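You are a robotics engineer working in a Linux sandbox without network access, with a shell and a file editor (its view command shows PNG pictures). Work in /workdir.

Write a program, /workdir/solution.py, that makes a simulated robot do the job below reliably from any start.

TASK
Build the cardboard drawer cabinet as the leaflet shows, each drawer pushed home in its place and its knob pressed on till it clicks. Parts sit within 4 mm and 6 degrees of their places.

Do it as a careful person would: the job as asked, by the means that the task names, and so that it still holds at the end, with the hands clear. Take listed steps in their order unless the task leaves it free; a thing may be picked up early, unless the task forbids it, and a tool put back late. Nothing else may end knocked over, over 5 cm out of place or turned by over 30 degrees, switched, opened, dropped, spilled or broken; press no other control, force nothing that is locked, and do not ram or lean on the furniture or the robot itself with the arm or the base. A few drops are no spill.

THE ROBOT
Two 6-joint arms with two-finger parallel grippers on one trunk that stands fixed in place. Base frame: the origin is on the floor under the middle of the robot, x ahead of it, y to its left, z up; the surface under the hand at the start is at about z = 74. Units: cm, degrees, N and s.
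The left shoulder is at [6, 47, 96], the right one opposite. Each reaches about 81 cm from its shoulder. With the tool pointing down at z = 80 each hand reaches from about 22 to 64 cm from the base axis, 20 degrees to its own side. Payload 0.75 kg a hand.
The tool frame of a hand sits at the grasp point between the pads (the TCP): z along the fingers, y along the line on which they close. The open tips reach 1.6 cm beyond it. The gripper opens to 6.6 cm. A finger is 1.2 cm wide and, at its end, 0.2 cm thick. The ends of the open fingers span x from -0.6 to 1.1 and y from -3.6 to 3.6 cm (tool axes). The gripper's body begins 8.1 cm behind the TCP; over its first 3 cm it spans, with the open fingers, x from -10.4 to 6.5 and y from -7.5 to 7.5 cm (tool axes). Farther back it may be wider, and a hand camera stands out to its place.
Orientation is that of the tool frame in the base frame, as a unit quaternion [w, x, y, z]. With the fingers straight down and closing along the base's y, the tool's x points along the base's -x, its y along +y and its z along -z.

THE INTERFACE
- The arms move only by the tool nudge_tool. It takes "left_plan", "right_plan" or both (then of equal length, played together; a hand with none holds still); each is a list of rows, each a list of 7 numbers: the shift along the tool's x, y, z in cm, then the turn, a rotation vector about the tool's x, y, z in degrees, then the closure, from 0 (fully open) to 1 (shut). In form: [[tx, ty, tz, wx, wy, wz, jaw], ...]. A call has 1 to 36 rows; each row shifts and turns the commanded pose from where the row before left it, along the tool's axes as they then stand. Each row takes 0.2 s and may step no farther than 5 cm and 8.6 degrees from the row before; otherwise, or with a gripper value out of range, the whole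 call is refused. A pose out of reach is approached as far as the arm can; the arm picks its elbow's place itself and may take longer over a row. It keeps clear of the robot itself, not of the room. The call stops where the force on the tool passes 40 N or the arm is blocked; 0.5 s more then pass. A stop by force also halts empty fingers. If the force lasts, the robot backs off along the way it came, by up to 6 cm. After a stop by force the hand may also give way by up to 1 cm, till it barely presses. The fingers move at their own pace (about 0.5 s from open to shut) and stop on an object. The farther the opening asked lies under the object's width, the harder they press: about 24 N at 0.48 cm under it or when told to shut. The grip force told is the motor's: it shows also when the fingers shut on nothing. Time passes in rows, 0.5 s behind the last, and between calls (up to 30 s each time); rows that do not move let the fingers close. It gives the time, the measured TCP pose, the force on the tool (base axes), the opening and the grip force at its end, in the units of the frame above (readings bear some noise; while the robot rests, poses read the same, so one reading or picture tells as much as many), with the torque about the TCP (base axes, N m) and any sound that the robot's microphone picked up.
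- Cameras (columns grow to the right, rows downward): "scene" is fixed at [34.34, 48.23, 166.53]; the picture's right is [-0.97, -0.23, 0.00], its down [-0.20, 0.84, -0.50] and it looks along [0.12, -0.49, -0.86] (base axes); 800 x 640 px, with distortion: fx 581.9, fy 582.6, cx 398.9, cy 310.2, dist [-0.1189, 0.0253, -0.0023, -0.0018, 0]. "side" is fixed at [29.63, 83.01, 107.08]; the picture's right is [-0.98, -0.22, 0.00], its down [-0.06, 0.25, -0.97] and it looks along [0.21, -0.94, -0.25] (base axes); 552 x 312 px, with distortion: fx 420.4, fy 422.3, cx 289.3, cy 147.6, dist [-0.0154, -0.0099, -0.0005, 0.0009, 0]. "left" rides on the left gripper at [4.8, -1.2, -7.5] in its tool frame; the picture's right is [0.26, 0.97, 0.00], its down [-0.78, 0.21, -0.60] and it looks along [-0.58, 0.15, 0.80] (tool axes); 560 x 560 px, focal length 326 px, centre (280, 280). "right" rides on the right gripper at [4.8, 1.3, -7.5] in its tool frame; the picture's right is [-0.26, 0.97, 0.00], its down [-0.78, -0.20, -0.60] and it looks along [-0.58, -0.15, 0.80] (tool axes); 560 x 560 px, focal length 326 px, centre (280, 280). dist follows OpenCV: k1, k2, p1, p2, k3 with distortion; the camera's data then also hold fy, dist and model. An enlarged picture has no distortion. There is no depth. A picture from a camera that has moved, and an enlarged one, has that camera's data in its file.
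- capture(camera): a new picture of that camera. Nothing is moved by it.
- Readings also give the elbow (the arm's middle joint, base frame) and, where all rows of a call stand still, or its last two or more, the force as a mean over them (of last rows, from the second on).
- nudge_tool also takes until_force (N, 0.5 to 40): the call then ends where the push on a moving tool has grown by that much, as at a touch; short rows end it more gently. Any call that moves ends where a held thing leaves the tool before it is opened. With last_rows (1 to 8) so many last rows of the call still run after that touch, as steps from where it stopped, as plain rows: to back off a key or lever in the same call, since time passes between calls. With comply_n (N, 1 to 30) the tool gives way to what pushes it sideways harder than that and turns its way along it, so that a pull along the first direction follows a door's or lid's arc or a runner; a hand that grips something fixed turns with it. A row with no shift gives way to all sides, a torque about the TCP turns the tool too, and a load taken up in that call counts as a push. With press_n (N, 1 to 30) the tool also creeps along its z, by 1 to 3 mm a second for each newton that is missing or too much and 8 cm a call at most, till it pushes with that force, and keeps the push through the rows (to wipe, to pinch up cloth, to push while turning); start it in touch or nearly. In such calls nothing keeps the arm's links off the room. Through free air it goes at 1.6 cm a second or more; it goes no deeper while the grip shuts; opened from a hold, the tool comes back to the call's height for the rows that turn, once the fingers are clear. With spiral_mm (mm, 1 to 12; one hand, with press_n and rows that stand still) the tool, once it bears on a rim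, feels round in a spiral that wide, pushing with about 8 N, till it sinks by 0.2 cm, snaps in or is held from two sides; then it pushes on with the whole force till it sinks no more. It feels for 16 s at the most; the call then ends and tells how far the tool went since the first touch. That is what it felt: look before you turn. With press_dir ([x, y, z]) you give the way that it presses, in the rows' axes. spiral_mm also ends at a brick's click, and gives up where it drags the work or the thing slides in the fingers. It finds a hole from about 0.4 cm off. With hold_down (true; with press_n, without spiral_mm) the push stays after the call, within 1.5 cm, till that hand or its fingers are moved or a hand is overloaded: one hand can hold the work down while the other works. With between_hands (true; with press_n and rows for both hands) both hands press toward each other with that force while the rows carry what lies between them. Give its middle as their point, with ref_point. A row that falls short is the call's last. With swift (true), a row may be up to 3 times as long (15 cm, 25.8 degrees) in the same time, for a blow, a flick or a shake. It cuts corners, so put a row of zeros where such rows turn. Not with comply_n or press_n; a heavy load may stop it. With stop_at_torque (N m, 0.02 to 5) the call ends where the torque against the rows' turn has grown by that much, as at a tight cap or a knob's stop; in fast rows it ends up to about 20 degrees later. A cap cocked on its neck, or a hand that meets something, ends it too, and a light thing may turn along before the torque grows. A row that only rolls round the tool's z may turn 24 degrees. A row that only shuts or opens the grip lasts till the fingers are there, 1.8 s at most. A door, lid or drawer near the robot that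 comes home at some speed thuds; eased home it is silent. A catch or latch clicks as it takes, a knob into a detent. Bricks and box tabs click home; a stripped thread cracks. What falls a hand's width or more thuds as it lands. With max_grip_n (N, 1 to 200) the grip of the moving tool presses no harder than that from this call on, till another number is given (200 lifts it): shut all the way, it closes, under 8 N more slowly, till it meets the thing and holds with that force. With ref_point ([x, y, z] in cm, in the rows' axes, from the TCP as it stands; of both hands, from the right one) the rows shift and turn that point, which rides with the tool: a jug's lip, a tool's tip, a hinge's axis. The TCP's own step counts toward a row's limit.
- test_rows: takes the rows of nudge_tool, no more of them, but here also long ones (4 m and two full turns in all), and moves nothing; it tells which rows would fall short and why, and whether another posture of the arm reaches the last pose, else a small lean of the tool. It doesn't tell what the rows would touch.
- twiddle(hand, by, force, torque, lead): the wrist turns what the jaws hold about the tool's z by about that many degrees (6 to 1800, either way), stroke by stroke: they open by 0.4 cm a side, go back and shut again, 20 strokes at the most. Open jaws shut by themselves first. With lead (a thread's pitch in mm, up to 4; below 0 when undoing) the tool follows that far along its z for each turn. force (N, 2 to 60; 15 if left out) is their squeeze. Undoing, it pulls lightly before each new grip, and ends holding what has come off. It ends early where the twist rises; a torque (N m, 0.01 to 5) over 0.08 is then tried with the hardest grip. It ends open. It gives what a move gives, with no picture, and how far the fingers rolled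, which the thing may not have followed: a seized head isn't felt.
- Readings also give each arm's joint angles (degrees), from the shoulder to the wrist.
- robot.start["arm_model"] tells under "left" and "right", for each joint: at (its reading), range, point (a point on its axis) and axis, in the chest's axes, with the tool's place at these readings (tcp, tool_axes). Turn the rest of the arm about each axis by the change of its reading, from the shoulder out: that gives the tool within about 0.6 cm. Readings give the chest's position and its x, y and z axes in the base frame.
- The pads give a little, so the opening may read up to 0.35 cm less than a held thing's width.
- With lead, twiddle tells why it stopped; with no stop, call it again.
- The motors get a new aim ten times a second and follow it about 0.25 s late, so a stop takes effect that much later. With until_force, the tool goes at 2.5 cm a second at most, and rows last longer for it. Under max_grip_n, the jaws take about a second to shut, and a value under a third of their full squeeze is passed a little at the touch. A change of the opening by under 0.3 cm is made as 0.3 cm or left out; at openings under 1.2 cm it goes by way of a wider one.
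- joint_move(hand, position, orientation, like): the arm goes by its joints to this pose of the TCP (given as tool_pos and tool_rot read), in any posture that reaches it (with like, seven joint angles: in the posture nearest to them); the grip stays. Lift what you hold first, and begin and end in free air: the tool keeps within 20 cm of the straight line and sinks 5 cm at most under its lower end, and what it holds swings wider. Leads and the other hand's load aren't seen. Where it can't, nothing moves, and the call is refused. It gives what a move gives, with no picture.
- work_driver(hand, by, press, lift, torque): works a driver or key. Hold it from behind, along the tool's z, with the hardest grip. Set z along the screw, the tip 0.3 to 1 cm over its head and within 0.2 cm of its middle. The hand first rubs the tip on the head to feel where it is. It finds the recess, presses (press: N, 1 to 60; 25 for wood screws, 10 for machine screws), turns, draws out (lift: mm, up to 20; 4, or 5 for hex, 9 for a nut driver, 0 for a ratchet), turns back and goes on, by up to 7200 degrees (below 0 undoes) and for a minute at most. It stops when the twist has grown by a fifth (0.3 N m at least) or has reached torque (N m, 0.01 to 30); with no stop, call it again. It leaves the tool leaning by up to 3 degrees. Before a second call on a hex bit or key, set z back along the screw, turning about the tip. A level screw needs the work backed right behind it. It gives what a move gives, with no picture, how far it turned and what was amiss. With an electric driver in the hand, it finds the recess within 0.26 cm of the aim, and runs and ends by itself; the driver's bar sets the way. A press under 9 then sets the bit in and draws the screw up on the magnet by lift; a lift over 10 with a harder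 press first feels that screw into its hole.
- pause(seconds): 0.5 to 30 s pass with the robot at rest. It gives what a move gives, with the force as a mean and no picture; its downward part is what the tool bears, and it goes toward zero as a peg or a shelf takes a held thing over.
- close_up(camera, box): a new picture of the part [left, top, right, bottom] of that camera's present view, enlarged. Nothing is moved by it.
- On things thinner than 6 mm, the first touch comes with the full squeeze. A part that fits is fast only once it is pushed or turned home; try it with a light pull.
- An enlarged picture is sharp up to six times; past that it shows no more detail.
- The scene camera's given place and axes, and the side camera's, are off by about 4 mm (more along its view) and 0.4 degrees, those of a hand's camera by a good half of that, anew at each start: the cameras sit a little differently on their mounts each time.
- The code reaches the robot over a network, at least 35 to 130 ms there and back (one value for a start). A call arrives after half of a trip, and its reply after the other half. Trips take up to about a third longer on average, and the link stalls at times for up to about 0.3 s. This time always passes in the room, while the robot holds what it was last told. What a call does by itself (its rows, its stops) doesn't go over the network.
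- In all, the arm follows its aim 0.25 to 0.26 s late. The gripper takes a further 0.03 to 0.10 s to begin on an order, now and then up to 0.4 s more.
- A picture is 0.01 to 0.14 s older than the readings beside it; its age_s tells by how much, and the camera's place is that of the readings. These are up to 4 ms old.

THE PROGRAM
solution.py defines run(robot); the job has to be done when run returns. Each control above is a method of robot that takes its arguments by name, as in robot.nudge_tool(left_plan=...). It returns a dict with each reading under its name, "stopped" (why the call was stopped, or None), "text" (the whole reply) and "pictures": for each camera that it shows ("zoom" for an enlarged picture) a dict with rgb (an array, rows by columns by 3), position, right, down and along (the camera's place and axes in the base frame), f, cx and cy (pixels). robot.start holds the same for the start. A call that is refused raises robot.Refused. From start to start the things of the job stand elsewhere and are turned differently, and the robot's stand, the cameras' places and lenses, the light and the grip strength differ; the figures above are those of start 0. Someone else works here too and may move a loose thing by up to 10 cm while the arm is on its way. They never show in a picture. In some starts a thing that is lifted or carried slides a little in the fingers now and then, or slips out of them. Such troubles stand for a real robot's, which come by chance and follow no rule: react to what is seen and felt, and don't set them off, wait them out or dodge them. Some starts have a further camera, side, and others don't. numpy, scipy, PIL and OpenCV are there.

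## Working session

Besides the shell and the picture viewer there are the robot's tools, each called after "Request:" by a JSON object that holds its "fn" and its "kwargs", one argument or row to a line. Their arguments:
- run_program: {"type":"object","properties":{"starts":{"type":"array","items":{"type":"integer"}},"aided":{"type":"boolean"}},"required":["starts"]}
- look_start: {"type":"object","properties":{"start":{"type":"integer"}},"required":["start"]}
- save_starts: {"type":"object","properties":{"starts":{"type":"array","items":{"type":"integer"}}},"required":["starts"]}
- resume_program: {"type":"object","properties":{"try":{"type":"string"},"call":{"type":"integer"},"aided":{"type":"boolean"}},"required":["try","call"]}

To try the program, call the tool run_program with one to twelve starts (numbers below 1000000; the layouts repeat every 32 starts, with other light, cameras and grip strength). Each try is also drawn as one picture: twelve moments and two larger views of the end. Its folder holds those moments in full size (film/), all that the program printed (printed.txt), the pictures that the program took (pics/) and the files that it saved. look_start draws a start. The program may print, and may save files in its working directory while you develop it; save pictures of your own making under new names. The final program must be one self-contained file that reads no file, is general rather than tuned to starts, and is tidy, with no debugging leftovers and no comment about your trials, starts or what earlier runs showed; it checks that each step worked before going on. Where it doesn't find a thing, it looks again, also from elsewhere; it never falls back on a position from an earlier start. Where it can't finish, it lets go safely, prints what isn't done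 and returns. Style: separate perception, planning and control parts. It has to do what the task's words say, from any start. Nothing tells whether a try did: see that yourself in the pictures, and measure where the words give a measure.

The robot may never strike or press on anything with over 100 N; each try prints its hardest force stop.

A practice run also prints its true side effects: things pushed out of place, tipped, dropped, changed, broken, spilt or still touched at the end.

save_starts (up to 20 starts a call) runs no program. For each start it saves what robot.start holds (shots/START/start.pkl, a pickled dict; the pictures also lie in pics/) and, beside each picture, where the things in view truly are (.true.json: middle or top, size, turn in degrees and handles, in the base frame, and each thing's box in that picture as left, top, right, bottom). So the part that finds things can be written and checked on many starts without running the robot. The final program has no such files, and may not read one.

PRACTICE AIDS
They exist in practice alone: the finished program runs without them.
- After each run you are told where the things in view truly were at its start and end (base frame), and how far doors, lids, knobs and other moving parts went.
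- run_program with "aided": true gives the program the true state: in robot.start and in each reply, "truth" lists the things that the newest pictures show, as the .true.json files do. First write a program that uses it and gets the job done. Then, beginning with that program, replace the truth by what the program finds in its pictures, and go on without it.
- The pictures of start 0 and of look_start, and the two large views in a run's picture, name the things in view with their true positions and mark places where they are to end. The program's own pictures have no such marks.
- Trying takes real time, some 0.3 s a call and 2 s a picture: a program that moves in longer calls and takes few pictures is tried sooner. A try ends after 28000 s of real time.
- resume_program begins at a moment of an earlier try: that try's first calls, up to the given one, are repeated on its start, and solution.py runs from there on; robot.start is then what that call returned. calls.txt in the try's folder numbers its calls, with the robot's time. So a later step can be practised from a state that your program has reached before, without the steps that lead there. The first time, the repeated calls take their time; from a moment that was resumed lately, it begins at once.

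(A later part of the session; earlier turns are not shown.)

```bash
cd /workdir; cat src/k_skills.py src/k2_fitting.py src/l_job.py
```

```text
from j_scout import *  # dev

# =============================================================================
# Control, part 4: picking, handing over and putting down, by sight
# =============================================================================


class Handling:
    def __init__(self, world, eyes, planner, motion, scout):
        self.world, self.eyes, self.planner, self.motion, self.scout = world, eyes, planner, motion, scout

    def measure_load(self, hand, views):
        return self.eyes.measure(views, hand.load, grip_doubt(hand.load, 0.5, 9, 2))

    def study_load(self, hand, cameras=()):
        """Measures how the part now lies in the fingers, and makes sure that it is there."""
        thing = hand.load
        thing.loosen(grip_doubt(thing, 0.08, 1.0, 0.4))
        for group in ([hand.side, *cameras], [hand.side, *self.eyes.fixed]):
            if self.measure_load(hand, self.eyes.shots(group, [thing])):
                return
        if hand.slack < 0.1:
            self.world.forget(thing)
        raise Setback(f"the {thing.kind.name} is not to be seen in the {hand.side} hand")

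    def close_on(self, hand, thing, grasp):
        """Shuts the fingers on the part, which is the hand's load from then on."""
        self.motion.grip(hand, 0.0, max_grip_n=grasp.squeeze)
        met = hand.arm.opening
        if not grasp.width - 0.3 < met < grasp.width + 0.3:
            self.motion.grip(hand, max(grasp.opening, min(met + 0.8, FULL_OPENING)))
            self.back_off(hand)
            raise Setback(f"the {hand.side} hand shut to {met:.1f} cm on the {thing.kind.name}")
        off = step_between(hand.pose, thing.pose @ grasp.pose)
        thing.reset(hand, moved(np.eye(4), off * [1, 0, 1, 0, 1, 0]) @ inverse(grasp.pose), np.zeros((6, 6)))
        thing.loosen(grip_doubt(thing, 0.15, 1.2))
        hand.load, hand.grasp, hand.slack = thing, grasp, max(met - 0.9, 0.4 * met)
        hand.arm.friction.upset()

    def let_go(self, hand):
        hand.load = None
        self.motion.grip(hand, hand.grasp.opening)
        hand.arm.friction.upset()

    def back_off(self, hand, distance=HOVER):
        self.motion.glide(hand, hand.pose @ shift(z=-distance), free=False)

    def pick(self, thing, stroke):
        hand, grasp, world = stroke.hand, stroke.grasp, self.world
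        self.motion.make_room(stroke, apply(inverse(grasp.pose), thing.kind.points))
        self.motion.go(hand, stroke.angles[0], grasp.opening)
        for distance, within in ((2.5, 0.15), (0.0, 0.12)):
            neighbours = [other for other in self.scout.around(thing.middle, 8) if other is not thing]
            self.scout.review([self.eyes.shoot(hand.side)], [thing, *neighbours[:3]])
            if thing.misses:
                raise Setback(f"the {thing.kind.name} is not where it was")
            shifted, turned = gap_between(stroke.part @ grasp.pose, thing.pose @ grasp.pose)
            stroke = next(picks(hand, thing.kind, thing.pose, world.obstacles([thing]), world.table, [grasp]), None)
            if stroke is None or shifted > 1.5 or turned > 15:
                raise Setback(f"the {thing.kind.name} lies otherwise than it seemed")
            self.motion.reach(hand, thing.pose @ grasp.pose @ shift(z=-distance), within=within)
        self.close_on(hand, thing, grasp)
        self.motion.glide(hand, lifted(hand.pose, (0, 0, stroke.lift + 0.5 * (thing is world.plinth))), pace=0.25)
        self.study_load(hand)

    def tell_direction(self, hand):
        """Shows a part that may be the wrong way round to the scene camera."""
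        self.motion.park(self.planner.other(hand))
        angles = self.planner.showing(hand, "scene")
        if angles is not None:
            self.motion.go(hand, angles)
            self.study_load(hand, ["scene"])

    def hand_over(self, thing, giving, taking):
        giver, taker, grasp = giving.hand, taking.hand, taking.grasp
        self.motion.go(giver, giving.angles[1])
        self.study_load(giver, ["scene"])
        waiting = taker.arm.kinematics.nearest(thing.pose @ grasp.pose @ shift(z=-HOVER - 1), taking.angles[0])
        if not np.isfinite(strain(taker, waiting)):
            raise Setback(f"the {thing.kind.name} has moved in the fingers")
        self.motion.go(taker, waiting, grasp.opening)
        for distance, within in ((3.0, 0.15), (0.0, 0.1)):
            if not self.measure_load(giver, [self.eyes.shoot(taker.side)]):
                raise Setback(f"the {taker.side} hand does not see the {thing.kind.name}")
            self.motion.reach(taker, thing.pose @ grasp.pose @ shift(z=-distance), within=within)
        self.close_on(taker, thing, grasp)
        self.let_go(giver)
        self.back_off(giver, HOVER + 1)
        self.study_load(taker, [giver.side])
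        self.motion.park(giver)

    def put_down(self, thing, stroke):
        hand = stroke.hand
        self.motion.make_room(stroke, apply(thing.local, thing.kind.points))
        self.motion.go(hand, stroke.angles[2])
        self.study_load(hand, self.eyes.fixed)
        T = stroke.part @ inverse(thing.local)
        self.motion.reach(hand, lifted(T, (0, 0, 1.2)), within=0.2)
        self.motion.glide(hand, lifted(T, (0, 0, -0.25)), pace=0.1, free=False)
        self.let_go(hand)
        thing.reset(None, stroke.part, resting_doubt(thing.kind, stroke.part, 0.4, 2.5, 0.02, 0.1))
        self.back_off(hand)
        self.scout.review(self.eyes.shots([hand.side, "scene"], [thing]), [thing])
from k_skills import *  # dev

# =============================================================================
# Control, part 5: fitting the parts into the cabinet
# =============================================================================

SHIFT_TOLERANCE, TURN_TOLERANCE = 0.33, 4.5


class Skills(Handling):
    def look_at_work(self, thing, cameras):
        """New views of a part and the cabinet, with the cabinet measured in them."""
        plinth, back = self.world.plinth, self.world.part_at("back")
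        views = self.eyes.shots(cameras, [thing, plinth])
        self.scout.review(views, [plinth])
        if plinth.misses:
            raise Setback("the cabinet is not where it was")
        if back is not None and not back.firm:
            self.eyes.measure(views, back, play_of(back))
        return views

    def compare(self, hand, cameras, slide=0.04, swing=0.5):
        """Measures the held part and the cabinet in the same pictures."""
        hand.load.loosen(grip_doubt(hand.load, slide, swing, 0.4 * swing))
        if not self.measure_load(hand, self.look_at_work(hand.load, cameras)):
            self.study_load(hand)

    def post_watcher(self, thing, stroke):
        """Brings the other hand to where it sees the stroke's end; returns the near cameras."""
        watcher = self.planner.other(stroke.hand)
        angles = self.planner.watching(watcher, stroke, thing, self.world.plinth.pose @ pose(stroke.entry[2]) @ stroke.part)
        if angles is None:
            self.motion.park(watcher)
            return [stroke.hand.side]
        if np.abs(angles - watcher.angles).max() > DEG:
            self.motion.go(watcher, angles, FULL_OPENING)
        return [watcher.side, stroke.hand.side]

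    def line_up(self, thing, place, stroke):
        """Brings the part before its place; returns the stroke for the way that it really lies in the fingers, and the near cameras."""
        hand, world = stroke.hand, self.world
        for _ in range(3):
            near = self.post_watcher(thing, stroke)
            self.motion.go(hand, stroke.angles[0])
            self.compare(hand, near + self.eyes.fixed, 0.1, 1.2)
            held = replace(hand.grasp, pose=inverse(thing.local))
            strokes = list(itertools.islice(fittings(hand, place, world.plinth.pose, world.obstacles([thing]), world.table, [held]), 4))
            if not strokes:
                break
            stroke = min(strokes, key=lambda stroke: stroke.cost + 3 * np.abs(stroke.angles[0] - hand.angles).max())
            distance, angle = gap_between(hand.pose, hand.arm.kinematics.tool(stroke.angles[0]))
            if distance < 2.5 and angle < 12:
                return stroke, near
        raise Setback(f"the {thing.kind.name} does not go in as it is held")

    def last_leg(self, place, entry):
        """The points from the gate to the release. The roof first catches the back's top edge and then sets it upright."""
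        gate, release = np.array(entry[2:])
        if place.kind is not ROOF:
            return [gate, release]
        back = self.world.part_at("back")
        corners = apply(back.local, back.shape.vertices)
        lean = corners[corners[:, 2] > UPPER_FLOOR, 1].mean() - BACK_LINE
        return [gate + lean * Y, (0, lean, 0.25), (0, 0, 0.2), release]

    def fit(self, thing, place, stroke):
        stroke, near = self.line_up(thing, place, stroke)
        hand, plinth = stroke.hand, self.world.plinth
        look, gate, release = np.array(stroke.entry[1:])
        way = np.rint(unit(release - gate))
        ahead = apply(stroke.part, thing.kind.points) @ way
        front = thing.kind.points[ahead > ahead.max() - 0.5].mean(0)

        def target(point):
            return plinth.pose @ pose(point) @ stroke.part @ inverse(thing.local)

        for _ in range(3):
            self.motion.glide(hand, target(look), target((look + self.last_leg(place, stroke.entry)[0]) / 2))
            for _ in range(3):
                self.compare(hand, near)
                T, point = target(self.last_leg(place, stroke.entry)[0]), apply(thing.local, front)
                astray = np.linalg.norm(np.cross(apply(T, point) - apply(hand.pose, point), plinth.pose[:3, :3] @ way))
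                self.motion.reach(hand, T, point)
                if astray < 0.3:
                    break
            *between, end = self.last_leg(place, stroke.entry)[1:]
            self.motion.glide(hand, *map(target, between), target(end + 0.12 * way * (way[2] < 0)), pace=0.12, free=False)
            self.world.jostle()
            self.compare(hand, near + ["scene"], 0.12, 2.0)
            points = apply(inverse(plinth.pose) @ thing.pose, thing.kind.points) - apply(pose(release) @ stroke.part, thing.kind.points)
            if np.abs(points @ way).max() < (0.45 if way[2] < 0 else 1.5):
                break
            self.motion.glide(hand, lifted(hand.pose, plinth.pose[:3, :3] @ (gate - release)), pace=0.15, free=False)
        else:
            raise Setback(f"the {thing.kind.name} does not go in")
        thing.detach(plinth, np.zeros((6, 6)))
        self.let_go(hand)
        self.back_off(hand)
        self.inspect(thing, place, stroke.part, near)

    def inspect(self, thing, place, T, near):
        """Measures a part that was let go in the cabinet. It counts as built if it lies at T, or is a drawer on its way there."""
        world, middle = self.world, pose(thing.shape.middle)
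        world.jostle()
        is_drawer = thing.kind in DRAWERS.values()
        believed = (thing.local @ middle - T @ middle)[:3, 3]
        thing.reset(world.plinth, shift(y=believed[1]) @ T, carried(spread(0.12, 1.5), inverse(middle)))
        leeway = carried(spread(0.6, 7), inverse(middle))
        found = self.eyes.measure(self.look_at_work(thing, near + self.eyes.fixed), thing, leeway)
        off = (thing.local @ middle - T @ middle)[:3, 3]
        allowed = SHIFT_TOLERANCE + np.array([0, 0.3 * (thing.kind is BACK) + 5.0 * is_drawer, 0])
        if not found or np.linalg.norm(off / allowed) > 1 or gap_between(T, thing.local)[1] > TURN_TOLERANCE + 2 * (thing.kind is BACK):
            thing.detach(None, leeway / 9)
            thing.place, thing.misses = None, 0 if found else 1
            raise Setback(f"the {place.name} does not sit in its place")
        thing.place, thing.firm = place, not is_drawer and thing.kind is not BACK
        if thing.firm:
            thing.reset(world.plinth, shift(y=off[1] * (thing.kind is not WALL)) @ T, np.zeros((6, 6)))
        if thing.kind is ROOF:
            world.part_at("back").firm = True
        world.rebuild()

    def shortfall(self, drawer):
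        return (drawer.place.pose - drawer.local)[1, 3]

    def push_home(self, drawer):
        """Pushes a drawer's front, with a fingertip on either side of its peg."""
        world, place, short = self.world, drawer.place, self.shortfall(drawer)
        pushing = replace(place, entries=[[(0, -short - 3.5, 1.0), (0, -short - 2, 0), (0, -short - 1, 0), (0, 0, 0)]])
        options = [next(fittings(hand, pushing, world.plinth.pose, world.obstacles([drawer]), world.table, PUSHES), None) for hand in world.hands.values()]
        stroke = min(filter(None, options), key=lambda stroke: stroke.cost + np.abs(stroke.angles[0] - stroke.hand.angles).max(), default=None)
        if stroke is None:
            raise Setback(f"no hand can push the {place.name} home")
        hand = stroke.hand
        near = self.post_watcher(drawer, stroke)
        self.motion.go(hand, stroke.angles[0], stroke.grasp.opening)
        for point in pushing.entries[0][1:3]:
            self.eyes.measure(self.look_at_work(drawer, near), drawer, play_of(drawer))
            self.motion.reach(hand, world.plinth.pose @ pose(point) @ place.pose @ stroke.grasp.pose, within=0.1)
        self.motion.glide(hand, world.plinth.pose @ place.pose @ stroke.grasp.pose, pace=0.12, free=False)
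        drawer.local = shift(y=short) @ drawer.local
        self.back_off(hand)
        self.inspect(drawer, place, place.pose, near)
from k2_fitting import *  # dev

# =============================================================================
# The job
# =============================================================================

ATTEMPTS = 10


class Job:
    def __init__(self, robot):
        self.robot = robot
        world = self.world = World({side: Arm(robot, side) for side in ("left", "right")}, robot.start)
        world.table = Table()
        self.eyes, self.planner = Eyes(robot, world), Planner(world)
        self.motion = Motion(world, self.planner)
        self.scout = Scout(world, self.eyes, self.planner, self.motion)
        self.skills = Skills(world, self.eyes, self.planner, self.motion, self.scout)
        self.shunned = []

    def persist(self, task, *arguments):
        """Tries a task again after each setback."""
        for attempt in range(ATTEMPTS):
            try:
                self.refind()
                return task(*arguments)
            except Setback as setback:
                print(f"Setback: {setback}")
                if attempt == ATTEMPTS - 1:
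                    raise

    def refind(self):
        """Takes another look at parts that were not where they were believed to be, and forgets those that are gone."""
        for thing in self.world.loose():
            if thing.misses:
                self.scout.visit(thing.middle)
            if thing.misses > 1 and thing is not self.world.plinth:
                self.world.forget(thing)

    def carry(self, thing, plan):
        """Follows the route that plan() gives, planned anew after each step, up to its last stroke, which it returns."""
        for _ in range(8):
            route = plan()
            if route is None:
                raise Setback(f"there is no way to move the {thing.kind.name}")
            action, strokes = route[0].action, route[0].strokes
            if action == "fit":
                return strokes[0]
            self.shunned.append(strokes[-1].grasp)
            if action == "pick":
                self.skills.pick(thing, *strokes)
                if not thing.certain:
                    self.skills.tell_direction(strokes[0].hand)
            elif action == "hand over":
                self.skills.hand_over(thing, *strokes)
            else:
                self.skills.put_down(thing, strokes[0])
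            self.shunned.pop()
        raise Setback(f"the {thing.kind.name} gets nowhere")

    def set_plinth(self):
        plinth = self.world.plinth
        site = choose_site(self.world, self.planner)
        if site is None:
            raise Setback("there is no room to build in")
        if not plinth.loose or gap_between(site, plinth.pose)[0] > 1e-3:
            self.skills.put_down(plinth, self.carry(plinth, lambda: self.planner.route_to_rest(plinth, site, self.shunned)))

    def part_for(self, place):
        """The part that is in a hand already, else the nearest one that can be brought to the place."""
        world = self.world
        for hand in world.hands.values():
            if hand.load is not None and hand.load.kind is place.kind:
                return hand.load
        if not world.loose(place.kind):
            self.scout.hunt(place.kind)
        parts = sorted(world.loose(place.kind), key=lambda thing: np.linalg.norm(thing.middle - world.plinth.middle))
        return next((thing for thing in parts[:-1] if self.planner.route_to_place(thing, place, self.shunned)), parts[-1])

    def fill(self, place):
        thing = self.world.part_at(place.name)
        if thing is None:
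            thing = self.part_for(place)
            self.skills.fit(thing, place, self.carry(thing, lambda: self.planner.route_to_place(thing, place, self.shunned)))
        if thing.kind in DRAWERS.values():
            for _ in range(3):
                if self.skills.shortfall(thing) > 0.2:
                    self.skills.push_home(thing)

    def open_places(self):
        done = [thing.place for thing in self.world.built()]
        return [place for place in LEAFLET if place not in done]

    def prepare(self):
        self.scout.survey(self.robot.start)
        self.persist(self.set_plinth)

    def build(self):
        while places := self.open_places():
            self.persist(self.fill, places[0])
        self.scout.clear_view()


def run(robot):
    job = Job(robot)
    job.prepare()
    job.build()
```

```bash
cd /workdir; cat src/g_planner.py src/g2_site.py
```

```text
from e2_eyes import *  # dev

# =============================================================================
# Planning, part 1: free space, postures and paths
# Joint angles here are the true ones.
# =============================================================================

PLATFORM_FRONT, PLATFORM_TOP, FARTHEST = 16.5, 83.5, 78.0
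TRAVEL_MARGIN = 2.0


class Room:
    """What an arm has to keep clear of: shapes, the table, the robot's own stand and the room's wall."""

    def __init__(self, obstacles, table, floor=TRAY_TOP, margin=0.0):
        self.obstacles = [(shape, inverse(T), apply(T, shape.middle)) for shape, T in obstacles]
        self.table, self.floor, self.margin = table, floor, margin

    def clearance(self, balls):
        """For each set of balls its least distance from everything, as far as the travel margin."""
        centres, radii = balls[..., :3].reshape(-1, 3), balls[..., 3].ravel() + self.margin
        free = np.full(len(radii), TRAVEL_MARGIN)
        if self.table is not None:
            x, y, z = centres.T
            fixed = [z - self.floor, y - self.table.right, FARTHEST - x, np.maximum(x - PLATFORM_FRONT, z - PLATFORM_TOP)]
            free = np.minimum(free, np.min(fixed, axis=0) - radii)
        low, high = centres.min(0), centres.max(0)
        for shape, back, middle in self.obstacles:
            if np.linalg.norm(middle - middle.clip(low, high)) < shape.radius + radii.max() + TRAVEL_MARGIN:
                local = apply(back, centres)
                near = np.flatnonzero(np.maximum(local - shape.high, shape.low - local).max(1) - radii < free)
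                if len(near):
                    free[near] = np.minimum(free[near], shape.clearance(local[near]) - radii[near])
        return free.reshape(balls.shape[:-1]).min(-1)


def placed_balls(poses, balls):
    centres = np.einsum("mij,nj->mni", poses[:, :3, :3], balls[:, :3]) + poses[:, None, :3, 3]
    return np.concatenate([centres, np.broadcast_to(balls[:, 3:], (*centres.shape[:2], 1))], axis=2)


def arm_balls(hand, angles, opening, load=()):
    """For each posture the balls round the hand, the forearm and the load's points (tool axes)."""
    poses, joints, _ = hand.arm.kinematics.chain(np.atleast_2d(angles))
    own = np.vstack([hand_balls(hand.side, round(opening, 1)), np.pad(np.reshape(load, (-1, 3)), ((0, 0), (0, 1)))])
    forearm = joints[:, 2, None] + np.linspace(0, 0.85, 6)[:, None] * (joints[:, 3] - joints[:, 2])[:, None]
    return np.concatenate([placed_balls(poses, own), np.pad(forearm, ((0, 0), (0, 0), (0, 1)), constant_values=3.8)], axis=1)


def swept_balls(side, poses, opening):
    """The hand's balls along straight lines between tool poses of one orientation."""
    places = np.concatenate([np.linspace(a, b, 2 + int(np.linalg.norm(b - a) / 0.8)) for a, b in itertools.pairwise(poses[:, :3, 3])])
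    steps = np.repeat(poses[:1], len(places), axis=0)
    steps[:, :3, 3] = places
    return placed_balls(steps, hand_balls(side, round(opening, 1)))


def strain(hand, angles):
    """How awkward postures are: near a joint's end, with a straight wrist or with much roll; inf where impossible."""
    reading = angles - hand.parent.offsets
    slack = np.minimum(reading - JOINT_LOW, JOINT_HIGH - reading) / DEG
    cost = (np.maximum(1 - slack / 18, 0) ** 2).sum(-1) + np.maximum(2 - np.abs(reading[..., 4]) / (11 * DEG), 0) ** 2
    cost += 0.4 * (reading[..., 3] / (90 * DEG)) ** 2 + 0.1 * (reading[..., 5] / (90 * DEG)) ** 2 + 0.2 * (reading[..., 4] < 0)
    return np.where(np.nan_to_num(slack.min(-1), nan=-1) > 0, cost, np.inf)


def postures(hand, poses):
    """For ways of a few tool poses each (..., k, 4, 4): the angles at each pose, and the way's strain."""
    angles = np.stack([hand.arm.kinematics.solve(poses, flipped) for flipped in (False, True)])
    jumps = np.nan_to_num(np.abs(np.diff(angles, axis=-2))).max((-1, -2), initial=0) > 60 * DEG
    costs = np.where(jumps, np.inf, strain(hand, angles).max(-1))
    return np.where((costs[0] <= costs[1])[..., None, None], angles[0], angles[1]), costs.min(0)


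def find_path(hand, room, start, goal, opening, load=()):
    """Postures after the start that lead to the goal on straight joint moves; None if there is no such path."""
    kinematics = hand.arm.kinematics
    ends = kinematics.tool([start, goal])[:, :3, 3]
    at_ends = room.clearance(arm_balls(hand, [start, goal], opening, load))

    def passable(a, b):
        angles = np.linspace(a, b, 2 + int((np.abs(b - a) * [55, 55, 45, 20, 25, 12]).sum() / 1.6))
        away = np.linalg.norm(kinematics.tool(angles)[:, None, :3, 3] - ends, axis=2)
        needed = np.minimum(TRAVEL_MARGIN - 0.1, (at_ends - 0.12 + 0.15 * away).min(1))
        return np.all(room.clearance(arm_balls(hand, angles, opening, load)) >= needed)

    if passable(start, goal):
        return [goal]
    rng = np.random.default_rng(0)
    nodes = [start, goal]
    for q in (start, goal):
        T = kinematics.tool(q)
        ways_out = [lifted(T, (0, 0, h)) for h in (3, 7, 12, 18)] + [lifted(T @ shift(z=-d), (0, 0, h)) for d in (4, 9) for h in (0, 6)]
        nodes += [kinematics.nearest(W, q) for W in ways_out] + [q - a * DEG * np.eye(6)[1] for a in (8, 20, 35)]
    for scatter in (0.4, 1.0, 2.0):
        share = rng.uniform(size=(30, 1))
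        drawn = start + share * (goal - start) + scatter * DEG * (rng.normal(size=(30, 6)) * [20, 14, 16, 14, 20, 25] - [0, 22, 0, 0, 0, 0])
        extra = [q for q in nodes[2:] + list(drawn) if np.all((q > JOINT_LOW) & (q < JOINT_HIGH))]
        nodes = nodes[:2] + [q for q in extra if room.clearance(arm_balls(hand, q, opening, load))[0] > min(at_ends.min(), 1.0)]
        lengths = np.linalg.norm((np.array(nodes)[:, None] - nodes) * [1, 1, 0.8, 0.4, 0.5, 0.3], axis=2) + 0.05
        checked = set()
        for _ in range(150):
            before = csgraph.dijkstra(lengths, indices=0, return_predecessors=True)[1]
            if before[1] < 0:
                break
            chain = [1]
            while chain[0] != 0:
                chain.insert(0, before[chain[0]])
            for edge in itertools.pairwise(chain):
                if edge not in checked and not passable(nodes[edge[0]], nodes[edge[1]]):
                    lengths[edge] = lengths[edge[::-1]] = 0
                    break
                checked.add(edge)
            else:
                return [nodes[i] for i in chain[1:]]
    return None


# =============================================================================
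# Planning, part 2: which hand takes a part how, and by which route it gets to its place
# =============================================================================

HOVER, HANDOVER_COST, REGRASP_COST = 5.0, 4.0, 6.0


@dataclass(eq=False)
class Stroke:
    """A hand's straight way to a grasp on a part that is at a pose, with the joint angles at the way's points."""

    hand: Hand
    grasp: Grasp
    part: np.ndarray
    angles: np.ndarray
    cost: float
    entry: list = None
    lift: float = 0.0


@dataclass(eq=False)
class Step:
    """One move of a route: "pick", "hand over" (with the giver's stroke first), "put down" or "fit"."""

    action: str
    strokes: list

    @property
    def cost(self):
        return sum(stroke.cost for stroke in self.strokes)


def tightness(clearance):
    return math.inf if clearance < 0.05 else 2.0 * max(1 - clearance / 0.7, 0) ** 2


def lift_for(kind, T, obstacles):
    """How far a part has to go straight up to be clear of its neighbours."""
    points = apply(T, kind.points)
    tops = [points[:, 2].min() + 2.0]
    for shape, other in obstacles:
        corners = apply(other, shape.vertices)
        if np.linalg.norm(points[:, None, :2] - corners[::1 + len(corners) // 40, :2], axis=2).min() < 4.5:
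            tops.append(corners[:, 2].max())
    return min(max(tops) - points[:, 2].min() + 1.5, 7.5)


def picks(hand, kind, T, obstacles, table, grasps=None):
    """The strokes by which the hand can take up a part that rests at T, the least strained first."""
    grasps = grasps or kind.grasps
    lift = lift_for(kind, T, obstacles)
    at = T @ np.array([grasp.pose for grasp in grasps])
    ways = np.stack([at @ shift(z=-HOVER), at, shift(z=lift) @ at], axis=1)
    angles, costs = postures(hand, ways)
    costs += [grasp.cost for grasp in grasps]
    floor = min(apply(T, kind.shape.vertices)[:, 2].min(), TRAY_TOP) - 0.1
    room, own = Room(obstacles, table, floor), Room([(kind.shape, T)], None)
    for i in np.argsort(costs)[: np.isfinite(costs).sum()]:
        if placed_balls(at[i : i + 1], hand_balls(hand.side, 1.0))[0, :, 2].min() < floor:
            continue
        coming, going = swept_balls(hand.side, ways[i, :2], grasps[i].opening), swept_balls(hand.side, ways[i, 1:], grasps[i].width)
        clearance = room.clearance(np.concatenate([coming, going])).min()
        if clearance > 0.05 and own.clearance(coming).min() > -0.07 and room.clearance(arm_balls(hand, angles[i], 1.0)[:, -6:]).min() > 0:
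            yield Stroke(hand, grasps[i], T, angles[i], costs[i] + tightness(clearance), lift=lift)


def fittings(hand, place, base, obstacles, table, grasps=None):
    """The strokes by which the hand can bring a part into its place on a plinth at base, the least strained first."""
    kind = place.kind
    options = list(itertools.product(range(len(place.entries)), kind.symmetries if grasps else kind.symmetries[:1], grasps or kind.grasps))
    at = np.array([place.pose @ S @ grasp.pose for _, S, grasp in options])
    shifts = np.array([[pose(point) for point in entry] for entry in place.entries])[[n for n, _, _ in options]]
    ways = base @ shifts @ at[:, None]
    ways = np.concatenate([ways, ways[:, -1:] @ shift(z=-HOVER)], axis=1)
    angles, costs = postures(hand, ways)
    costs += [grasp.cost + 0.7 * n for n, _, grasp in options]
    room = Room(obstacles, table, TRAY_TOP - 0.2)
    for i in np.argsort(costs)[: np.isfinite(costs).sum()]:
        n, S, grasp = options[i]
        clearance = room.clearance(swept_balls(hand.side, ways[i, -2:], grasp.opening)).min()
        if clearance > 0.05:
            clearance = min(clearance, room.clearance(swept_balls(hand.side, ways[i, :-1], grasp.width)).min())
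        if clearance > 0.05 and room.clearance(arm_balls(hand, angles[i], 1.0)[:, -6:]).min() > 0:
            for S, twin in [(S, grasp)] if grasps else kind.twins[grasp]:
                yield Stroke(hand, twin, place.pose @ S, angles[i], costs[i] + tightness(clearance), entry=place.entries[n])


@functools.cache
def turns_in_air():
    ups = [v for v in itertools.product((-1, 0, 1), repeat=3) if any(v)]
    tipped = [inverse(frame((0, 0, 0), up, np.cross(up, (0.3, 0.5, 0.8)))) for up in ups]
    return np.array([turn(Z, yaw) @ T for T in tipped for yaw in range(0, 360, 24)])


@functools.lru_cache(maxsize=4000)
def link_costs(kind, grasp):
    """Rough costs of getting from a grasp to each of the kind's grasps: in the air, and by way of the table."""
    relative = inverse(grasp.pose) @ kind.grasp_poses
    apart = np.degrees(np.arccos(relative[:, 2, 2].clip(-1, 1)))
    in_air = np.where(apart > 50, HANDOVER_COST + ((apart - 115) / 70) ** 2, np.inf)
    giver = Room([(hand_shape(round(opening, 1)), np.eye(4)) for opening in (grasp.width, grasp.opening)] + [(CAMERA_SHAPE, np.eye(4))], None)
    for opening in {other.opening for other in kind.grasps}:
        same = np.flatnonzero(np.isfinite(in_air) & [other.opening == opening for other in kind.grasps])
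        if len(same):
            clearances = giver.clearance(placed_balls(relative[same], hand_balls("right", round(opening - 0.7, 1))))
            in_air[same] += [tightness(c / 2) for c in clearances]
    by_table = np.full(len(relative), np.inf)
    for rest in kind.rests:
        first, second = np.degrees(np.arccos(-(rest @ grasp.pose)[2, 2].clip(-1, 1))), np.degrees(np.arccos(-(rest @ kind.grasp_poses)[:, 2, 2].clip(-1, 1)))
        if first < 76 and is_steady(kind, rest):
            by_table = np.minimum(by_table, np.where(second < 76, REGRASP_COST + (first / 50) ** 2 + (second / 50) ** 2, np.inf))
    return in_air + kind.grasp_costs, by_table + kind.grasp_costs


def is_steady(kind, rest):
    """Whether a part can be left like that: not a panel on its edge, and not the back where it can't be pinched."""
    return kind is not BACK and (kind is not WALL or abs(rest[2, 0]) > 0.9)


def eyes_round(target, distance, azimuths, elevations):
    return np.array([target + distance * (direction(a) * math.cos(e * DEG) + Z * math.sin(e * DEG)) for a in azimuths for e in elevations])


def share_shown(shape, T, eye, bodies):
    """How much of the shape shows from the eye past the bodies, as a share of the square round it."""
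    middle = apply(T, shape.middle)
    sight = frame(middle, middle - eye, -Z + 0.01 * X)
    rays = apply(sight, np.mgrid[-1:1:16j, -1:1:16j, 0:0:1j].reshape(3, -1).T * shape.radius) - eye
    reach = shape.cast(apply(inverse(T), eye), rays @ T[:3, :3])[0]
    hits = rays[np.isfinite(reach)] * reach[np.isfinite(reach), None]
    return np.sum(~hidden(hits, [(body, shift(*-eye) @ at) for body, at in bodies])) / len(rays)


class Planner:
    def __init__(self, world):
        self.world = world
        self.hands = list(world.hands.values())

    def other(self, hand):
        return self.hands[1 - self.hands.index(hand)]

    def path(self, hand, goal, opening=None):
        """A path from where the hand is, with what it holds, past everything else."""
        other = self.other(hand)
        room = Room(self.world.obstacles([hand.load]) + other.bodies(), self.world.table)
        load = () if hand.load is None else apply(hand.load.local, hand.load.kind.points)
        return find_path(hand, room, hand.angles, goal, hand.arm.opening if opening is None else opening, load)

    def parking(self, hand):
        """A posture that leaves the table to the other arm and to the cameras."""
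        outward = 1 if hand.side == "left" else -1
        return np.array([10 * outward + 15 * (outward < 0), -38, 116, 0, 82, 0]) * DEG

    def easiest(self, hand, angles, costs, room, opening):
        """The least costly of the postures that is free, or None."""
        load = () if hand.load is None else apply(hand.load.local, hand.load.kind.points)
        costs = costs + 0.3 * np.nan_to_num(np.abs(angles - hand.angles).max(1))
        for i in np.argsort(costs)[: min(np.isfinite(costs).sum(), 300)]:
            if room.clearance(arm_balls(hand, angles[i], opening, load))[0] > TRAVEL_MARGIN - 0.1:
                return angles[i]
        return None

    def facing(self, hand, target, eyes):
        """Postures and their strain, eye by eye, in which the hand's camera sees the target above the fingers."""
        cameras = [frame(eye, target - eye, -Z + 0.01 * X) @ turn(Z, roll) @ turn(X, -17) for eye in eyes for roll in range(0, 360, 20)]
        angles, costs = postures(hand, (np.array(cameras) @ inverse(self.world.mounts[hand.side]))[:, None])
        return angles[:, 0], costs.reshape(len(eyes), -1)

    def viewpoint(self, hand, target, distance, azimuths=range(0, 360, 30), elevations=(50, 65, 80)):
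        angles, costs = self.facing(hand, target, eyes_round(target, distance, azimuths, elevations))
        return self.easiest(hand, angles, costs.ravel(), Room(self.world.obstacles(), self.world.table), FULL_OPENING)

    def watching(self, hand, stroke, thing, T):
        """A free posture from which the hand sees much of a part at T while the other hand makes its stroke; None if there is none."""
        working = [stroke.hand.arm.kinematics.bodies(q, stroke.grasp.opening) for q in stroke.angles]
        obstacles, target = self.world.obstacles([thing]), apply(T, thing.shape.middle)
        camera = self.world.cameras[hand.side].pose
        eyes = np.vstack([eyes_round(target, 17 + 0.9 * thing.shape.radius, range(0, 360, 20), (18, 32, 48)), camera[:3, 3]])
        angles, costs = self.facing(hand, target, eyes)
        ahead = apply(inverse(camera @ turn(X, 17)), target)
        angles[-1], costs[-1] = hand.angles, np.inf
        if unit(ahead)[2] > math.cos(16 * DEG) and ahead[2] < 36:
            costs[-1, -1] = -0.3
        shown = np.array([np.isfinite(row).any() and share_shown(thing.shape, T, eye, obstacles + working[-2]) for eye, row in zip(eyes, costs)], float)
        costs += np.where(shown > 0, -5 * np.sqrt(shown / max(shown.max(), 1e-9)), np.inf)[:, None]
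        room = Room(obstacles + [body for bodies in working for body in bodies] + [(thing.shape, shift(z=6) @ T)], self.world.table, margin=1.0)
        return self.easiest(hand, angles, costs.ravel(), room, FULL_OPENING)

    def showing(self, hand, camera):
        """A free posture in which the hand shows the telling side of its load to a fixed camera; None if there is none."""
        thing, eye = hand.load, self.world.cameras[camera].pose[:3, 3]
        spots = [(x, y, z) for x in (38, 48) for y in (-12, 2, 16) for z in (100, 108)]
        parts = np.concatenate([pose(spot) @ turns_in_air() @ pose(-thing.shape.middle) for spot in spots])
        facing = np.einsum("ni,ni->n", parts[:, :3, :3] @ thing.kind.telling, unit(eye - parts[:, :3, 3]))
        parts, facing = parts[facing > 0.55], facing[facing > 0.55]
        angles, costs = postures(hand, (parts @ inverse(thing.local))[:, None])
        for i in np.flatnonzero(np.isfinite(costs)):
            links = hand.arm.kinematics.bodies(angles[i, 0], hand.arm.opening)[1:3]
            costs[i] += 4 * hidden(apply(parts[i], thing.shape.vertices[:8]) - eye, [(shape, shift(*-eye) @ T) for shape, T in links]).mean() - facing[i]
        return self.easiest(hand, angles[:, 0], costs, Room(self.world.obstacles([thing]), self.world.table), hand.arm.opening)

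    def handover(self, kind, giver, given, taker, taken, obstacles):
        """The best meeting of both hands in the air, or None."""
        table = self.world.table
        spots = [(x, y, z) for x in (36, 44, 52) for y in (-6, 6) for z in (93, 101)]
        parts = np.concatenate([pose(spot) @ turns_in_air() @ pose(-kind.shape.middle) for spot in spots])
        costs = np.array([0.04 * (z - 93) + 0.5 * (not table.is_bare(np.array([[x, y]]))[0]) for x, y, z in spots]).repeat(len(turns_in_air()))
        sides = []
        for hand, grasp in ((giver, given), (taker, taken)):
            wrists = (parts @ grasp.pose @ shift(z=-HAND_LENGTH))[:, :3, 3]
            costs = costs + np.where((np.linalg.norm(wrists - hand.arm.kinematics.shoulder, axis=1) < 60) & (wrists[:, 2] > 88), 0, np.inf)
        parts, costs = parts[np.isfinite(costs)], costs[np.isfinite(costs)]
        for hand, grasp in ((giver, given), (taker, taken)):
            at = parts @ grasp.pose
            ways = np.stack([at @ shift(z=-HOVER - 1), at], axis=1)
            angles, strains = postures(hand, ways)
            sides.append((hand, grasp, angles, ways, strains))
            costs = costs + strains
        room = Room(obstacles, table)
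        for i in np.argsort(costs)[: min(np.isfinite(costs).sum(), 12)]:
            clearances = []
            for (hand, grasp, angles, ways, _), (other, held, across, _, _) in (sides, sides[::-1]):
                facing = Room(other.arm.kinematics.bodies(across[i, 1], held.width), None)
                load = apply(inverse(grasp.pose), kind.points)
                clearances.append(room.clearance(arm_balls(hand, angles[i], grasp.opening, load)).min() - 1.2)
                clearances.append(facing.clearance(swept_balls(hand.side, ways[i], grasp.opening)).min())
                clearances.append(facing.clearance(arm_balls(hand, angles[i], grasp.width)).min())
            if min(clearances) > 0.1:
                return Step("hand over", [Stroke(hand, grasp, parts[i], angles[i], costs[i] / 2) for hand, grasp, angles, _, _ in sides])
        return None

    def put_down(self, kind, giver, given, taker, taken, obstacles):
        """The best way to leave the part on a free piece of the table for the next grasp, or None."""
        table = self.world.table
        reach = np.linalg.norm(kind.shape.high - kind.shape.low) / 2
        rests = [rest for rest in kind.rests if is_steady(kind, rest) and max((rest @ grasp.pose)[2, 2] for grasp in (given, taken)) < -0.2]
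        parts = np.array([flat_pose(x, y, TABLE_TOP, yaw) @ rest for x, y in table.free_spots(obstacles, 0.75 * reach + 1) for yaw in range(0, 360, 20) for rest in rests])
        if len(parts) == 0:
            return None
        costs = sum(postures(hand, (parts @ grasp.pose)[:, None])[1] for hand, grasp in ((giver, given), (taker, taken)))
        for i in np.argsort(costs)[: min(np.isfinite(costs).sum(), 12)]:
            strokes = [next(picks(hand, kind, parts[i], obstacles, table, [grasp]), None) for hand, grasp in ((giver, given), (taker, taken))]
            if None not in strokes:
                return Step("put down", strokes)
        return None

    def route(self, thing, goals, shunned=(), most=4):
        """The cheapest steps from where the part is to the end of one of the strokes that goals(hand, grasps) gives."""
        kind, table, obstacles = thing.kind, self.world.table, self.world.obstacles([thing])
        ends = {(stroke.hand, stroke.grasp): stroke for hand in self.hands for stroke in reversed(list(goals(hand, None)))}
        queue, order, done = [], itertools.count(), set()
        beyond = HANDOVER_COST + min((stroke.cost for stroke in ends.values()), default=math.inf)

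        def push(cost, hold, steps, link=None):
            ahead = 0 if hold is None else min(ends[hold].cost - hold[1].cost if hold in ends else math.inf, beyond)
            if cost + ahead < math.inf and hold not in done:
                heapq.heappush(queue, (cost + ahead, next(order), cost, hold, steps, link))

        if thing.loose:
            for hand in self.hands:
                for stroke in picks(hand, kind, thing.pose, obstacles, table):
                    push(stroke.cost + 3.0 * shunned.count(stroke.grasp), (hand, stroke.grasp), [Step("pick", [stroke])])
        else:
            hold = (thing.parent, replace(thing.parent.grasp, pose=inverse(thing.local)))
            ends.update({hold: stroke for stroke in itertools.islice(goals(hold[0], [hold[1]]), 1)})
            push(0.0, hold, [])
        trials = 0
        while queue and trials < 250:
            _, _, cost, hold, steps, link = heapq.heappop(queue)
            if hold is None:
                return steps
            if hold in done:
                continue
            if link is not None:
                trials += 1
                step = link[0](kind, *link[1], *hold, obstacles)
                if step is not None:
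                    push(cost + 0.3 * step.cost, hold, steps + [step])
                continue
            done.add(hold)
            if hold in ends:
                push(cost + ends[hold].cost - hold[1].cost, None, steps + [Step("fit", [ends[hold]])])
            if len(steps) < most:
                in_air, by_table = link_costs(kind, hold[1])
                for i in np.flatnonzero(np.isfinite(in_air)) if kind is not PLINTH else ():
                    push(cost + in_air[i], (self.other(hold[0]), kind.grasps[i]), steps, (self.handover, hold))
                for i, hand in itertools.product(np.flatnonzero(np.isfinite(by_table)), self.hands):
                    push(cost + by_table[i], (hand, kind.grasps[i]), steps, (self.put_down, hold))
        return None

    def route_to_place(self, thing, place, shunned=()):
        obstacles, base = self.world.obstacles([thing]), self.world.plinth.pose
        return self.route(thing, lambda hand, grasps: fittings(hand, place, base, obstacles, self.world.table, grasps), shunned)

    def route_to_rest(self, thing, T, shunned=(), most=3):
        obstacles = self.world.obstacles([thing])
        return self.route(thing, lambda hand, grasps: picks(hand, thing.kind, T, obstacles, self.world.table, grasps), shunned, most)
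from g_planner import *  # dev

# =============================================================================
# Planning, part 3: where on the table to build
# =============================================================================


def rehearse(world, site, limit):
    """The strain of fitting the parts with the plinth at the site, as long as it stays under the limit."""
    total = 0.0
    waiting = [thing for thing in world.things if thing is not world.plinth]
    for n in sorted(range(len(LEAFLET)), key=lambda n: LEAFLET[n].kind not in DRAWERS.values()):
        place, later = LEAFLET[n], [other.kind for other in LEAFLET[n + 1 :]]
        obstacles = [(PLINTH.shape, site)] + [(other.kind.shape, site @ other.pose) for other in LEAFLET[:n]]
        obstacles += [(thing.kind.shape, thing.pose) for thing in waiting if thing.kind in later]
        costs = []
        for hand in sorted(world.hands.values(), key=lambda hand: (hand.side == "left") != (place.kind in (WALL, BACK, ROOF))):
            stroke = next(fittings(hand, place, site, obstacles, world.table), None)
            costs.append(math.inf if stroke is None else stroke.cost + 3.0 * len(costs))
            if min(costs) < 4:
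                break
        total += min(costs)
        if total > limit:
            return math.inf
    return total


def sites(world):
    """Poses of the plinth on bare table with the cabinet's front about toward the robot, the most central first."""
    table = world.table
    table.bare |= ndimage.binary_dilation(table.footprint(PLINTH.shape, world.plinth.pose), iterations=2) & ndimage.binary_closing(table.bare, iterations=16)
    room = table.room_at(world.obstacles([world.plinth]))
    ranked = []
    for x, y, yaw in itertools.product(np.arange(44, 59, 2.0), np.arange(-18, 9, 1.0), range(230, 311, 10)):
        T = flat_pose(x, y, TABLE_TOP, yaw)
        margin = room[table.index(apply(T, PLINTH.points))].min()
        if margin > 0.6:
            ranked.append((((x - 51) / 4) ** 2 + ((y + 6) / 8) ** 2 + ((yaw - 272) / 20) ** 2 + max(2.5 - margin, 0), T))
    return [T for _, T in sorted(ranked, key=lambda entry: entry[0])]


def choose_site(world, planner):
    """Where the cabinet is the easiest to build, of the places that the plinth can get to; None if there is none."""
    plinth, distinct = world.plinth, []
    for T in sites(world):
        if len(distinct) < 40 and not any(distance < 2.5 and angle < 12 for distance, angle in (gap_between(T, other) for other in distinct)):
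            distinct.append(T)
    best, lowest = plinth.pose, rehearse(world, plinth.pose, 90) - 8 if plinth.loose else math.inf
    for steps, tried, enough in ((1, 10, 0), (1, 40, 42), (2, 3, 42)):
        for T in distinct[:tried] if lowest > enough else ():
            route = planner.route_to_rest(plinth, T, most=steps)
            if route is not None:
                carrying = sum(2 + 0.5 * step.cost for step in route[1:])
                cost = carrying + rehearse(world, T, min(lowest, 90) - carrying)
                best, lowest = (T, cost) if cost < lowest else (best, lowest)
    return best if lowest < math.inf else None
```

```bash
cd /workdir; cat dev/hooks.py; wc -l runs/014_*/log.txt; ls runs/014_start0
```

```text
"""development only: logging, overlays, checkpoints"""
import sys,pickle,time,os,traceback,builtins
sys.path.insert(0,'/workdir/src'); sys.path.insert(0,'/workdir/dev')
import numpy as np, cv2
np.set_printoptions(linewidth=200,suppress=True,precision=2)
LOG=None
S={'n':0,'truth':None,'t':0,'calls':0}
def log(*a):
    print(*a,file=LOG or sys.stdout,flush=True)
def overlay(M,view,items,name,scale=1.3):
    im=np.clip(view.rgb*view.gains,0,255)[:,:,::-1]; im=(255*(im/255.)**.7).astype(np.uint8)
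    scale=scale if view.size[0]<700 else 1
    im=cv2.resize(im,None,fx=scale,fy=scale,interpolation=cv2.INTER_CUBIC)
    for k,(o,col) in enumerate(items):
        for p in (o+.5)*scale-.5: cv2.circle(im,(int(p[0]*16),int(p[1]*16)),12,col,-1,cv2.LINE_AA,4)
    cv2.imwrite(name,im,[cv2.IMWRITE_JPEG_QUALITY,88])
def registry(M,robot):
    R={'robot':robot}
    for k in [M.PLINTH,M.DECK,M.ROOF,M.KNOB,M.WALL,M.BACK,*M.DRAWERS.values()]:
        R[k.name]=k; R[k.name+'/shape']=k.shape
    for p in M.LEAFLET: R['place/'+p.name]=p
    return R
def save(M,robot,obj,name):
    ids={id(v):k for k,v in registry(M,robot).items()}
    class P(pickle.Pickler):
        def persistent_id(s,o): return ids.get(id(o))
        def reducer_override(s,o):
            if isinstance(o,M.View):
                d=dict(o.__dict__); d['levels']=[]; d.pop('pic',None); d.pop('items',None)
                if not S.get('images'): d['rgb']=None
                return object.__new__,(M.View,),d
            return NotImplemented
    with open(name,'wb') as f: P(f).dump(obj)
def load(M,robot,name):
    R=registry(M,robot)
    class U(pickle.Unpickler):
        def persistent_load(s,k): return R[k]
    with open(name,'rb') as f: return U(f).load()
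def describe(route):
    if route is None: return 'NONE'
    def g(s):
        T=s.hand.arm.kinematics.tool(s.angles[1]); return '%s w%.2f tilt%d c%.1f%s'%(s.hand.side[0],s.grasp.width,np.degrees(np.arccos(-T[2,2])),s.cost,'F' if s.angles[1,4]<0 else '')
    return ' | '.join(st.action+' '+','.join(g(s) for s in st.strokes)+(str(st.strokes[0].part[:3,3].round()) if st.action in('hand over','put down') else '') for st in route)
def truth_report(M):
    tr=S['truth'] or []; pl=[t for t in tr if 'plinth' in t['name']]
    if not pl: return
    B=M.flat_pose(*pl[0]['centre'][:2],74,pl[0]['yaw']); out=[]
    for t in tr:
        p=M.apply(M.inverse(B),t['centre'])
        if t is not pl[0] and abs(p[0])<11.5 and abs(p[1])<9: out.append('%s%s y%.0f t%.0f'%(t['name'].replace('cabinet ','').replace(' drawer','').split()[-1],p.round(1),(t['yaw']-pl[0]['yaw']+90)%180-90,t['tilt']))
    log('  TRUTH plinth',pl[0]['centre'],pl[0]['yaw'],'; '.join(out))
def install(M,robot):
    global LOG
    LOG=open('log.txt','a'); os.makedirs('o',exist_ok=True); S['truth']=robot.start.get('truth'); S['t0']=time.time()
    shoot,sight,accept,send,settle=M.Eyes.shoot,M.Eyes.sight,M.Eyes.accept,M.Arm.send,M.Arm.settle
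    for nm in ('capture','close_up','nudge_tool','pause','twiddle','test_rows','joint_move'):
        def wrap(f):
            def g(**k):
                r=f(**k); S['calls']+=1
                if r.get('pictures'): S['truth']=r.get('truth'); S['pic']=list(r['pictures'].values())[0]
                return r
            return g
        setattr(robot,nm,wrap(getattr(robot,nm)))
    def shoot2(self,camera,*a,**k):
        v=shoot(self,camera,*a,**k)
        if v is not None: S['n']+=1; v.n=S['n']; v.items=[]; v.pic=S['pic']; v.call=S['calls']; overlay(M,v,[],'o/%03d.jpg'%v.n)
        return v
    def sight2(self,view,thing,*a,**k):
        T0,sl=self.world.belief.relative(self.world.cameras[view.camera],thing); D=self.world.belief.doubt(sl)
        t=time.time(); s=sight(self,view,thing,*a,**k); d=M.step_between(T0@M.pose(thing.shape.middle),s.fit.pose@M.pose(thing.shape.middle))
        name=thing.place.name if thing.place else thing.kind.name
        if s.in_view or not thing.loose: log('   #%d %s %s%s%s s%.2f n%d c%.2f'%(view.n,view.camera,name,'(held)' if isinstance(thing.parent,M.Hand) else '',' wide' if a else '',s.fit.support,s.fit.count,s.colour),'ok' if s.found else 'NO' if s.in_view else '--',d[:3],(d[3:]/M.DEG).round(1))
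        if s.in_view:
            bl=M.in_the_way(thing.shape,T0,self.blockers(view,thing))
            view.items.append((M.outline_of(view,thing.shape,s.fit.pose,bl,count=1000,spacing=4).pixels,(255,0,255) if s.found else (0,0,255)))
            overlay(M,view,view.items,'o/%03d.jpg'%view.n)
            if S.get('keep'): pickle.dump(dict(pic=view.pic,camera=view.camera,gains=view.gains,pose=view.pose,solids=[x.__dict__ for x in thing.shape.solids],T=T0,D=D,bl=[([x.__dict__ for x in b.solids],T) for b,T in bl],name=name),open('o/%03d_%s.pkl'%(view.n,name.replace(' ','_')),'wb'))
        return s
    def accept2(self,*a,**k):
        s=accept(self,*a,**k)
        if s>25: log('      surprise %.0f'%s)
        return s
    def send2(self,poses,**k):
        q0=self.q; r=send(self,poses,**k); S['t']=r['time_s']
        if S.get('q') is not None: print(S['calls'],self.side,'err0',(q0-S['q'])/M.DEG,'err',(self.q-S['q'])/M.DEG,'cmd',(self.command-S['q'])/M.DEG,'sense',self.sense.round(),file=open('settle.txt','a'))
        extra=[l for l in r['text'].split('\n') if l and not l.startswith(('time_s','left_','right_','left joints','right joints','chest'))]
        if r['stopped'] or extra: log('   t=%.0f'%r['time_s'],self.side,'STOP' if r['stopped'] else '',r['stopped'] or '',' | '.join(extra)[:300])
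        return r
    def settle2(self,q,point,*a,**k):
        S['q']=q; c=S['calls']; m0=np.linalg.norm(M.apply(self.kinematics.tool(q),point)-M.apply(self.kinematics.tool(self.q),point)); m=settle(self,q,point,*a,**k)
        S['q']=None; log('    settle %.2f -> %.2f in %d'%(m0,m,S['calls']-c)); return m
    M.Eyes.shoot,M.Eyes.sight,M.Eyes.accept,M.Arm.send,M.Arm.settle=shoot2,sight2,accept2,send2,settle2
    def trace(cls,name,after=None,indent=' '):
        f=getattr(cls,name,None)
        if f is None: return
        def g(self,*a,**k):
            log('%s%s'%(indent,name),*[x.name if hasattr(x,'name') else x.side if hasattr(x,'side') else x.kind.name if hasattr(x,'kind') else '' for x in a],'t=%.0f call=%d real=%.0f'%(S['t'],S['calls'],time.time()-S['t0']))
            r=f(self,*a,**k)
            if after: after(self,r,*a)
            return r
        setattr(cls,name,g)
    for n in ('pick','hand_over','put_down','fit','tell_direction','push_home','press_on','brace'): trace(M.Skills,n)
    trace(M.Skills,'post_watcher',lambda s,r,*a:log('    watcher',r,s.world.cameras[r[0]].pose[:3,3].round()),'  ')
    for n in ('hunt','visit','calibrate'): trace(M.Scout,n)
    trace(M.Skills,'close_on',lambda s,r,h,t,g:log('    shut %.2f of %.2f off'%(h.arm.opening,g.width),(t.local@g.pose)[:3,3]),'  ')
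    trace(M.Skills,'inspect',lambda s,r,t,*a:log('    built at',t.local[:3,3]),'  ')
    measure=M.Eyes.measure
    def measure2(self,views,thing,leeway):
        S['m']=S.get('m',0)+1
        if views: save(M,robot,(self,views,thing,leeway),'m/%03d_%s_%d.pkl'%(views[0].n,thing.kind.name.replace(' ','_'),S['m']))
        return measure(self,views,thing,leeway)
    M.Eyes.measure=measure2; os.makedirs('m',exist_ok=True)
    route=M.Planner.route
    def route2(self,*a,**k):
        t=time.time(); r=route(self,*a,**k); log('  route',describe(r),'%.1fs'%(time.time()-t)); return r
    M.Planner.route=route2
    adopt=M.Eyes.adopt
    def adopt2(self,kind,T,cov,margin,views):
        log('  found',kind.name,M.apply(T,kind.shape.middle).round(1),'margin %.0f'%margin); return adopt(self,kind,T,cov,margin,views)
    M.Eyes.adopt=adopt2
    init=M.Setback.__init__
    def init2(self,*a): log('!! SETBACK',*a,'t=%.0f call=%d'%(S['t'],S['calls'])); init(self,*a)
    M.Setback.__init__=init2
    persist=M.Job.persist
    def persist2(self,task,*a):
        name=a[0].name if a and hasattr(a[0],'name') else task.__name__
        if name in S.get('stop',()): raise StopIteration
        log('==',name,'t=%.0f call=%d real=%.0f'%(S['t'],S['calls'],time.time()-S['t0']))
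        save(M,robot,(self,S['calls'],S['n']),'ck_%s.pkl'%name.replace(' ','_'))
        try: return persist(self,task,*a)
        finally: truth_report(M)
    M.Job.persist=persist2
    return S
def run(M,robot,resume=None,stop=(),keep=False,then=None):
    install(M,robot); S['stop']=stop; S['keep']=keep
    try:
        if resume:
            job,S['calls'],S['n']=load(M,robot,resume)
            if then: return then(job)
            if 'set_plinth' in resume: job.persist(job.set_plinth)
            job.build()
        else: M.run(robot)
    except StopIteration: pass
    except Exception: log(traceback.format_exc()); print(traceback.format_exc()[-600:])
    log('END t=%.0f calls=%d real=%.0f'%(S['t'],S['calls'],time.time()-S['t0']))
  1165 runs/014_start0/log.txt
  1156 runs/014_start12/log.txt
  1088 runs/014_start14/log.txt
  1938 runs/014_start5/log.txt
  5347 total
calls.txt
ck_back.pkl
ck_deck.pkl
ck_lower_wall_1.pkl
ck_lower_wall_2.pkl
ck_lower_wall_3.pkl
ck_roof.pkl
ck_set_plinth.pkl
ck_upper_wall_1.pkl
ck_upper_wall_2.pkl
ck_upper_wall_3.pkl
ck_upper_wall_4.pkl
film
film.png
log.txt
m
o
pics
printed.txt
settle.txt
solution.py
```

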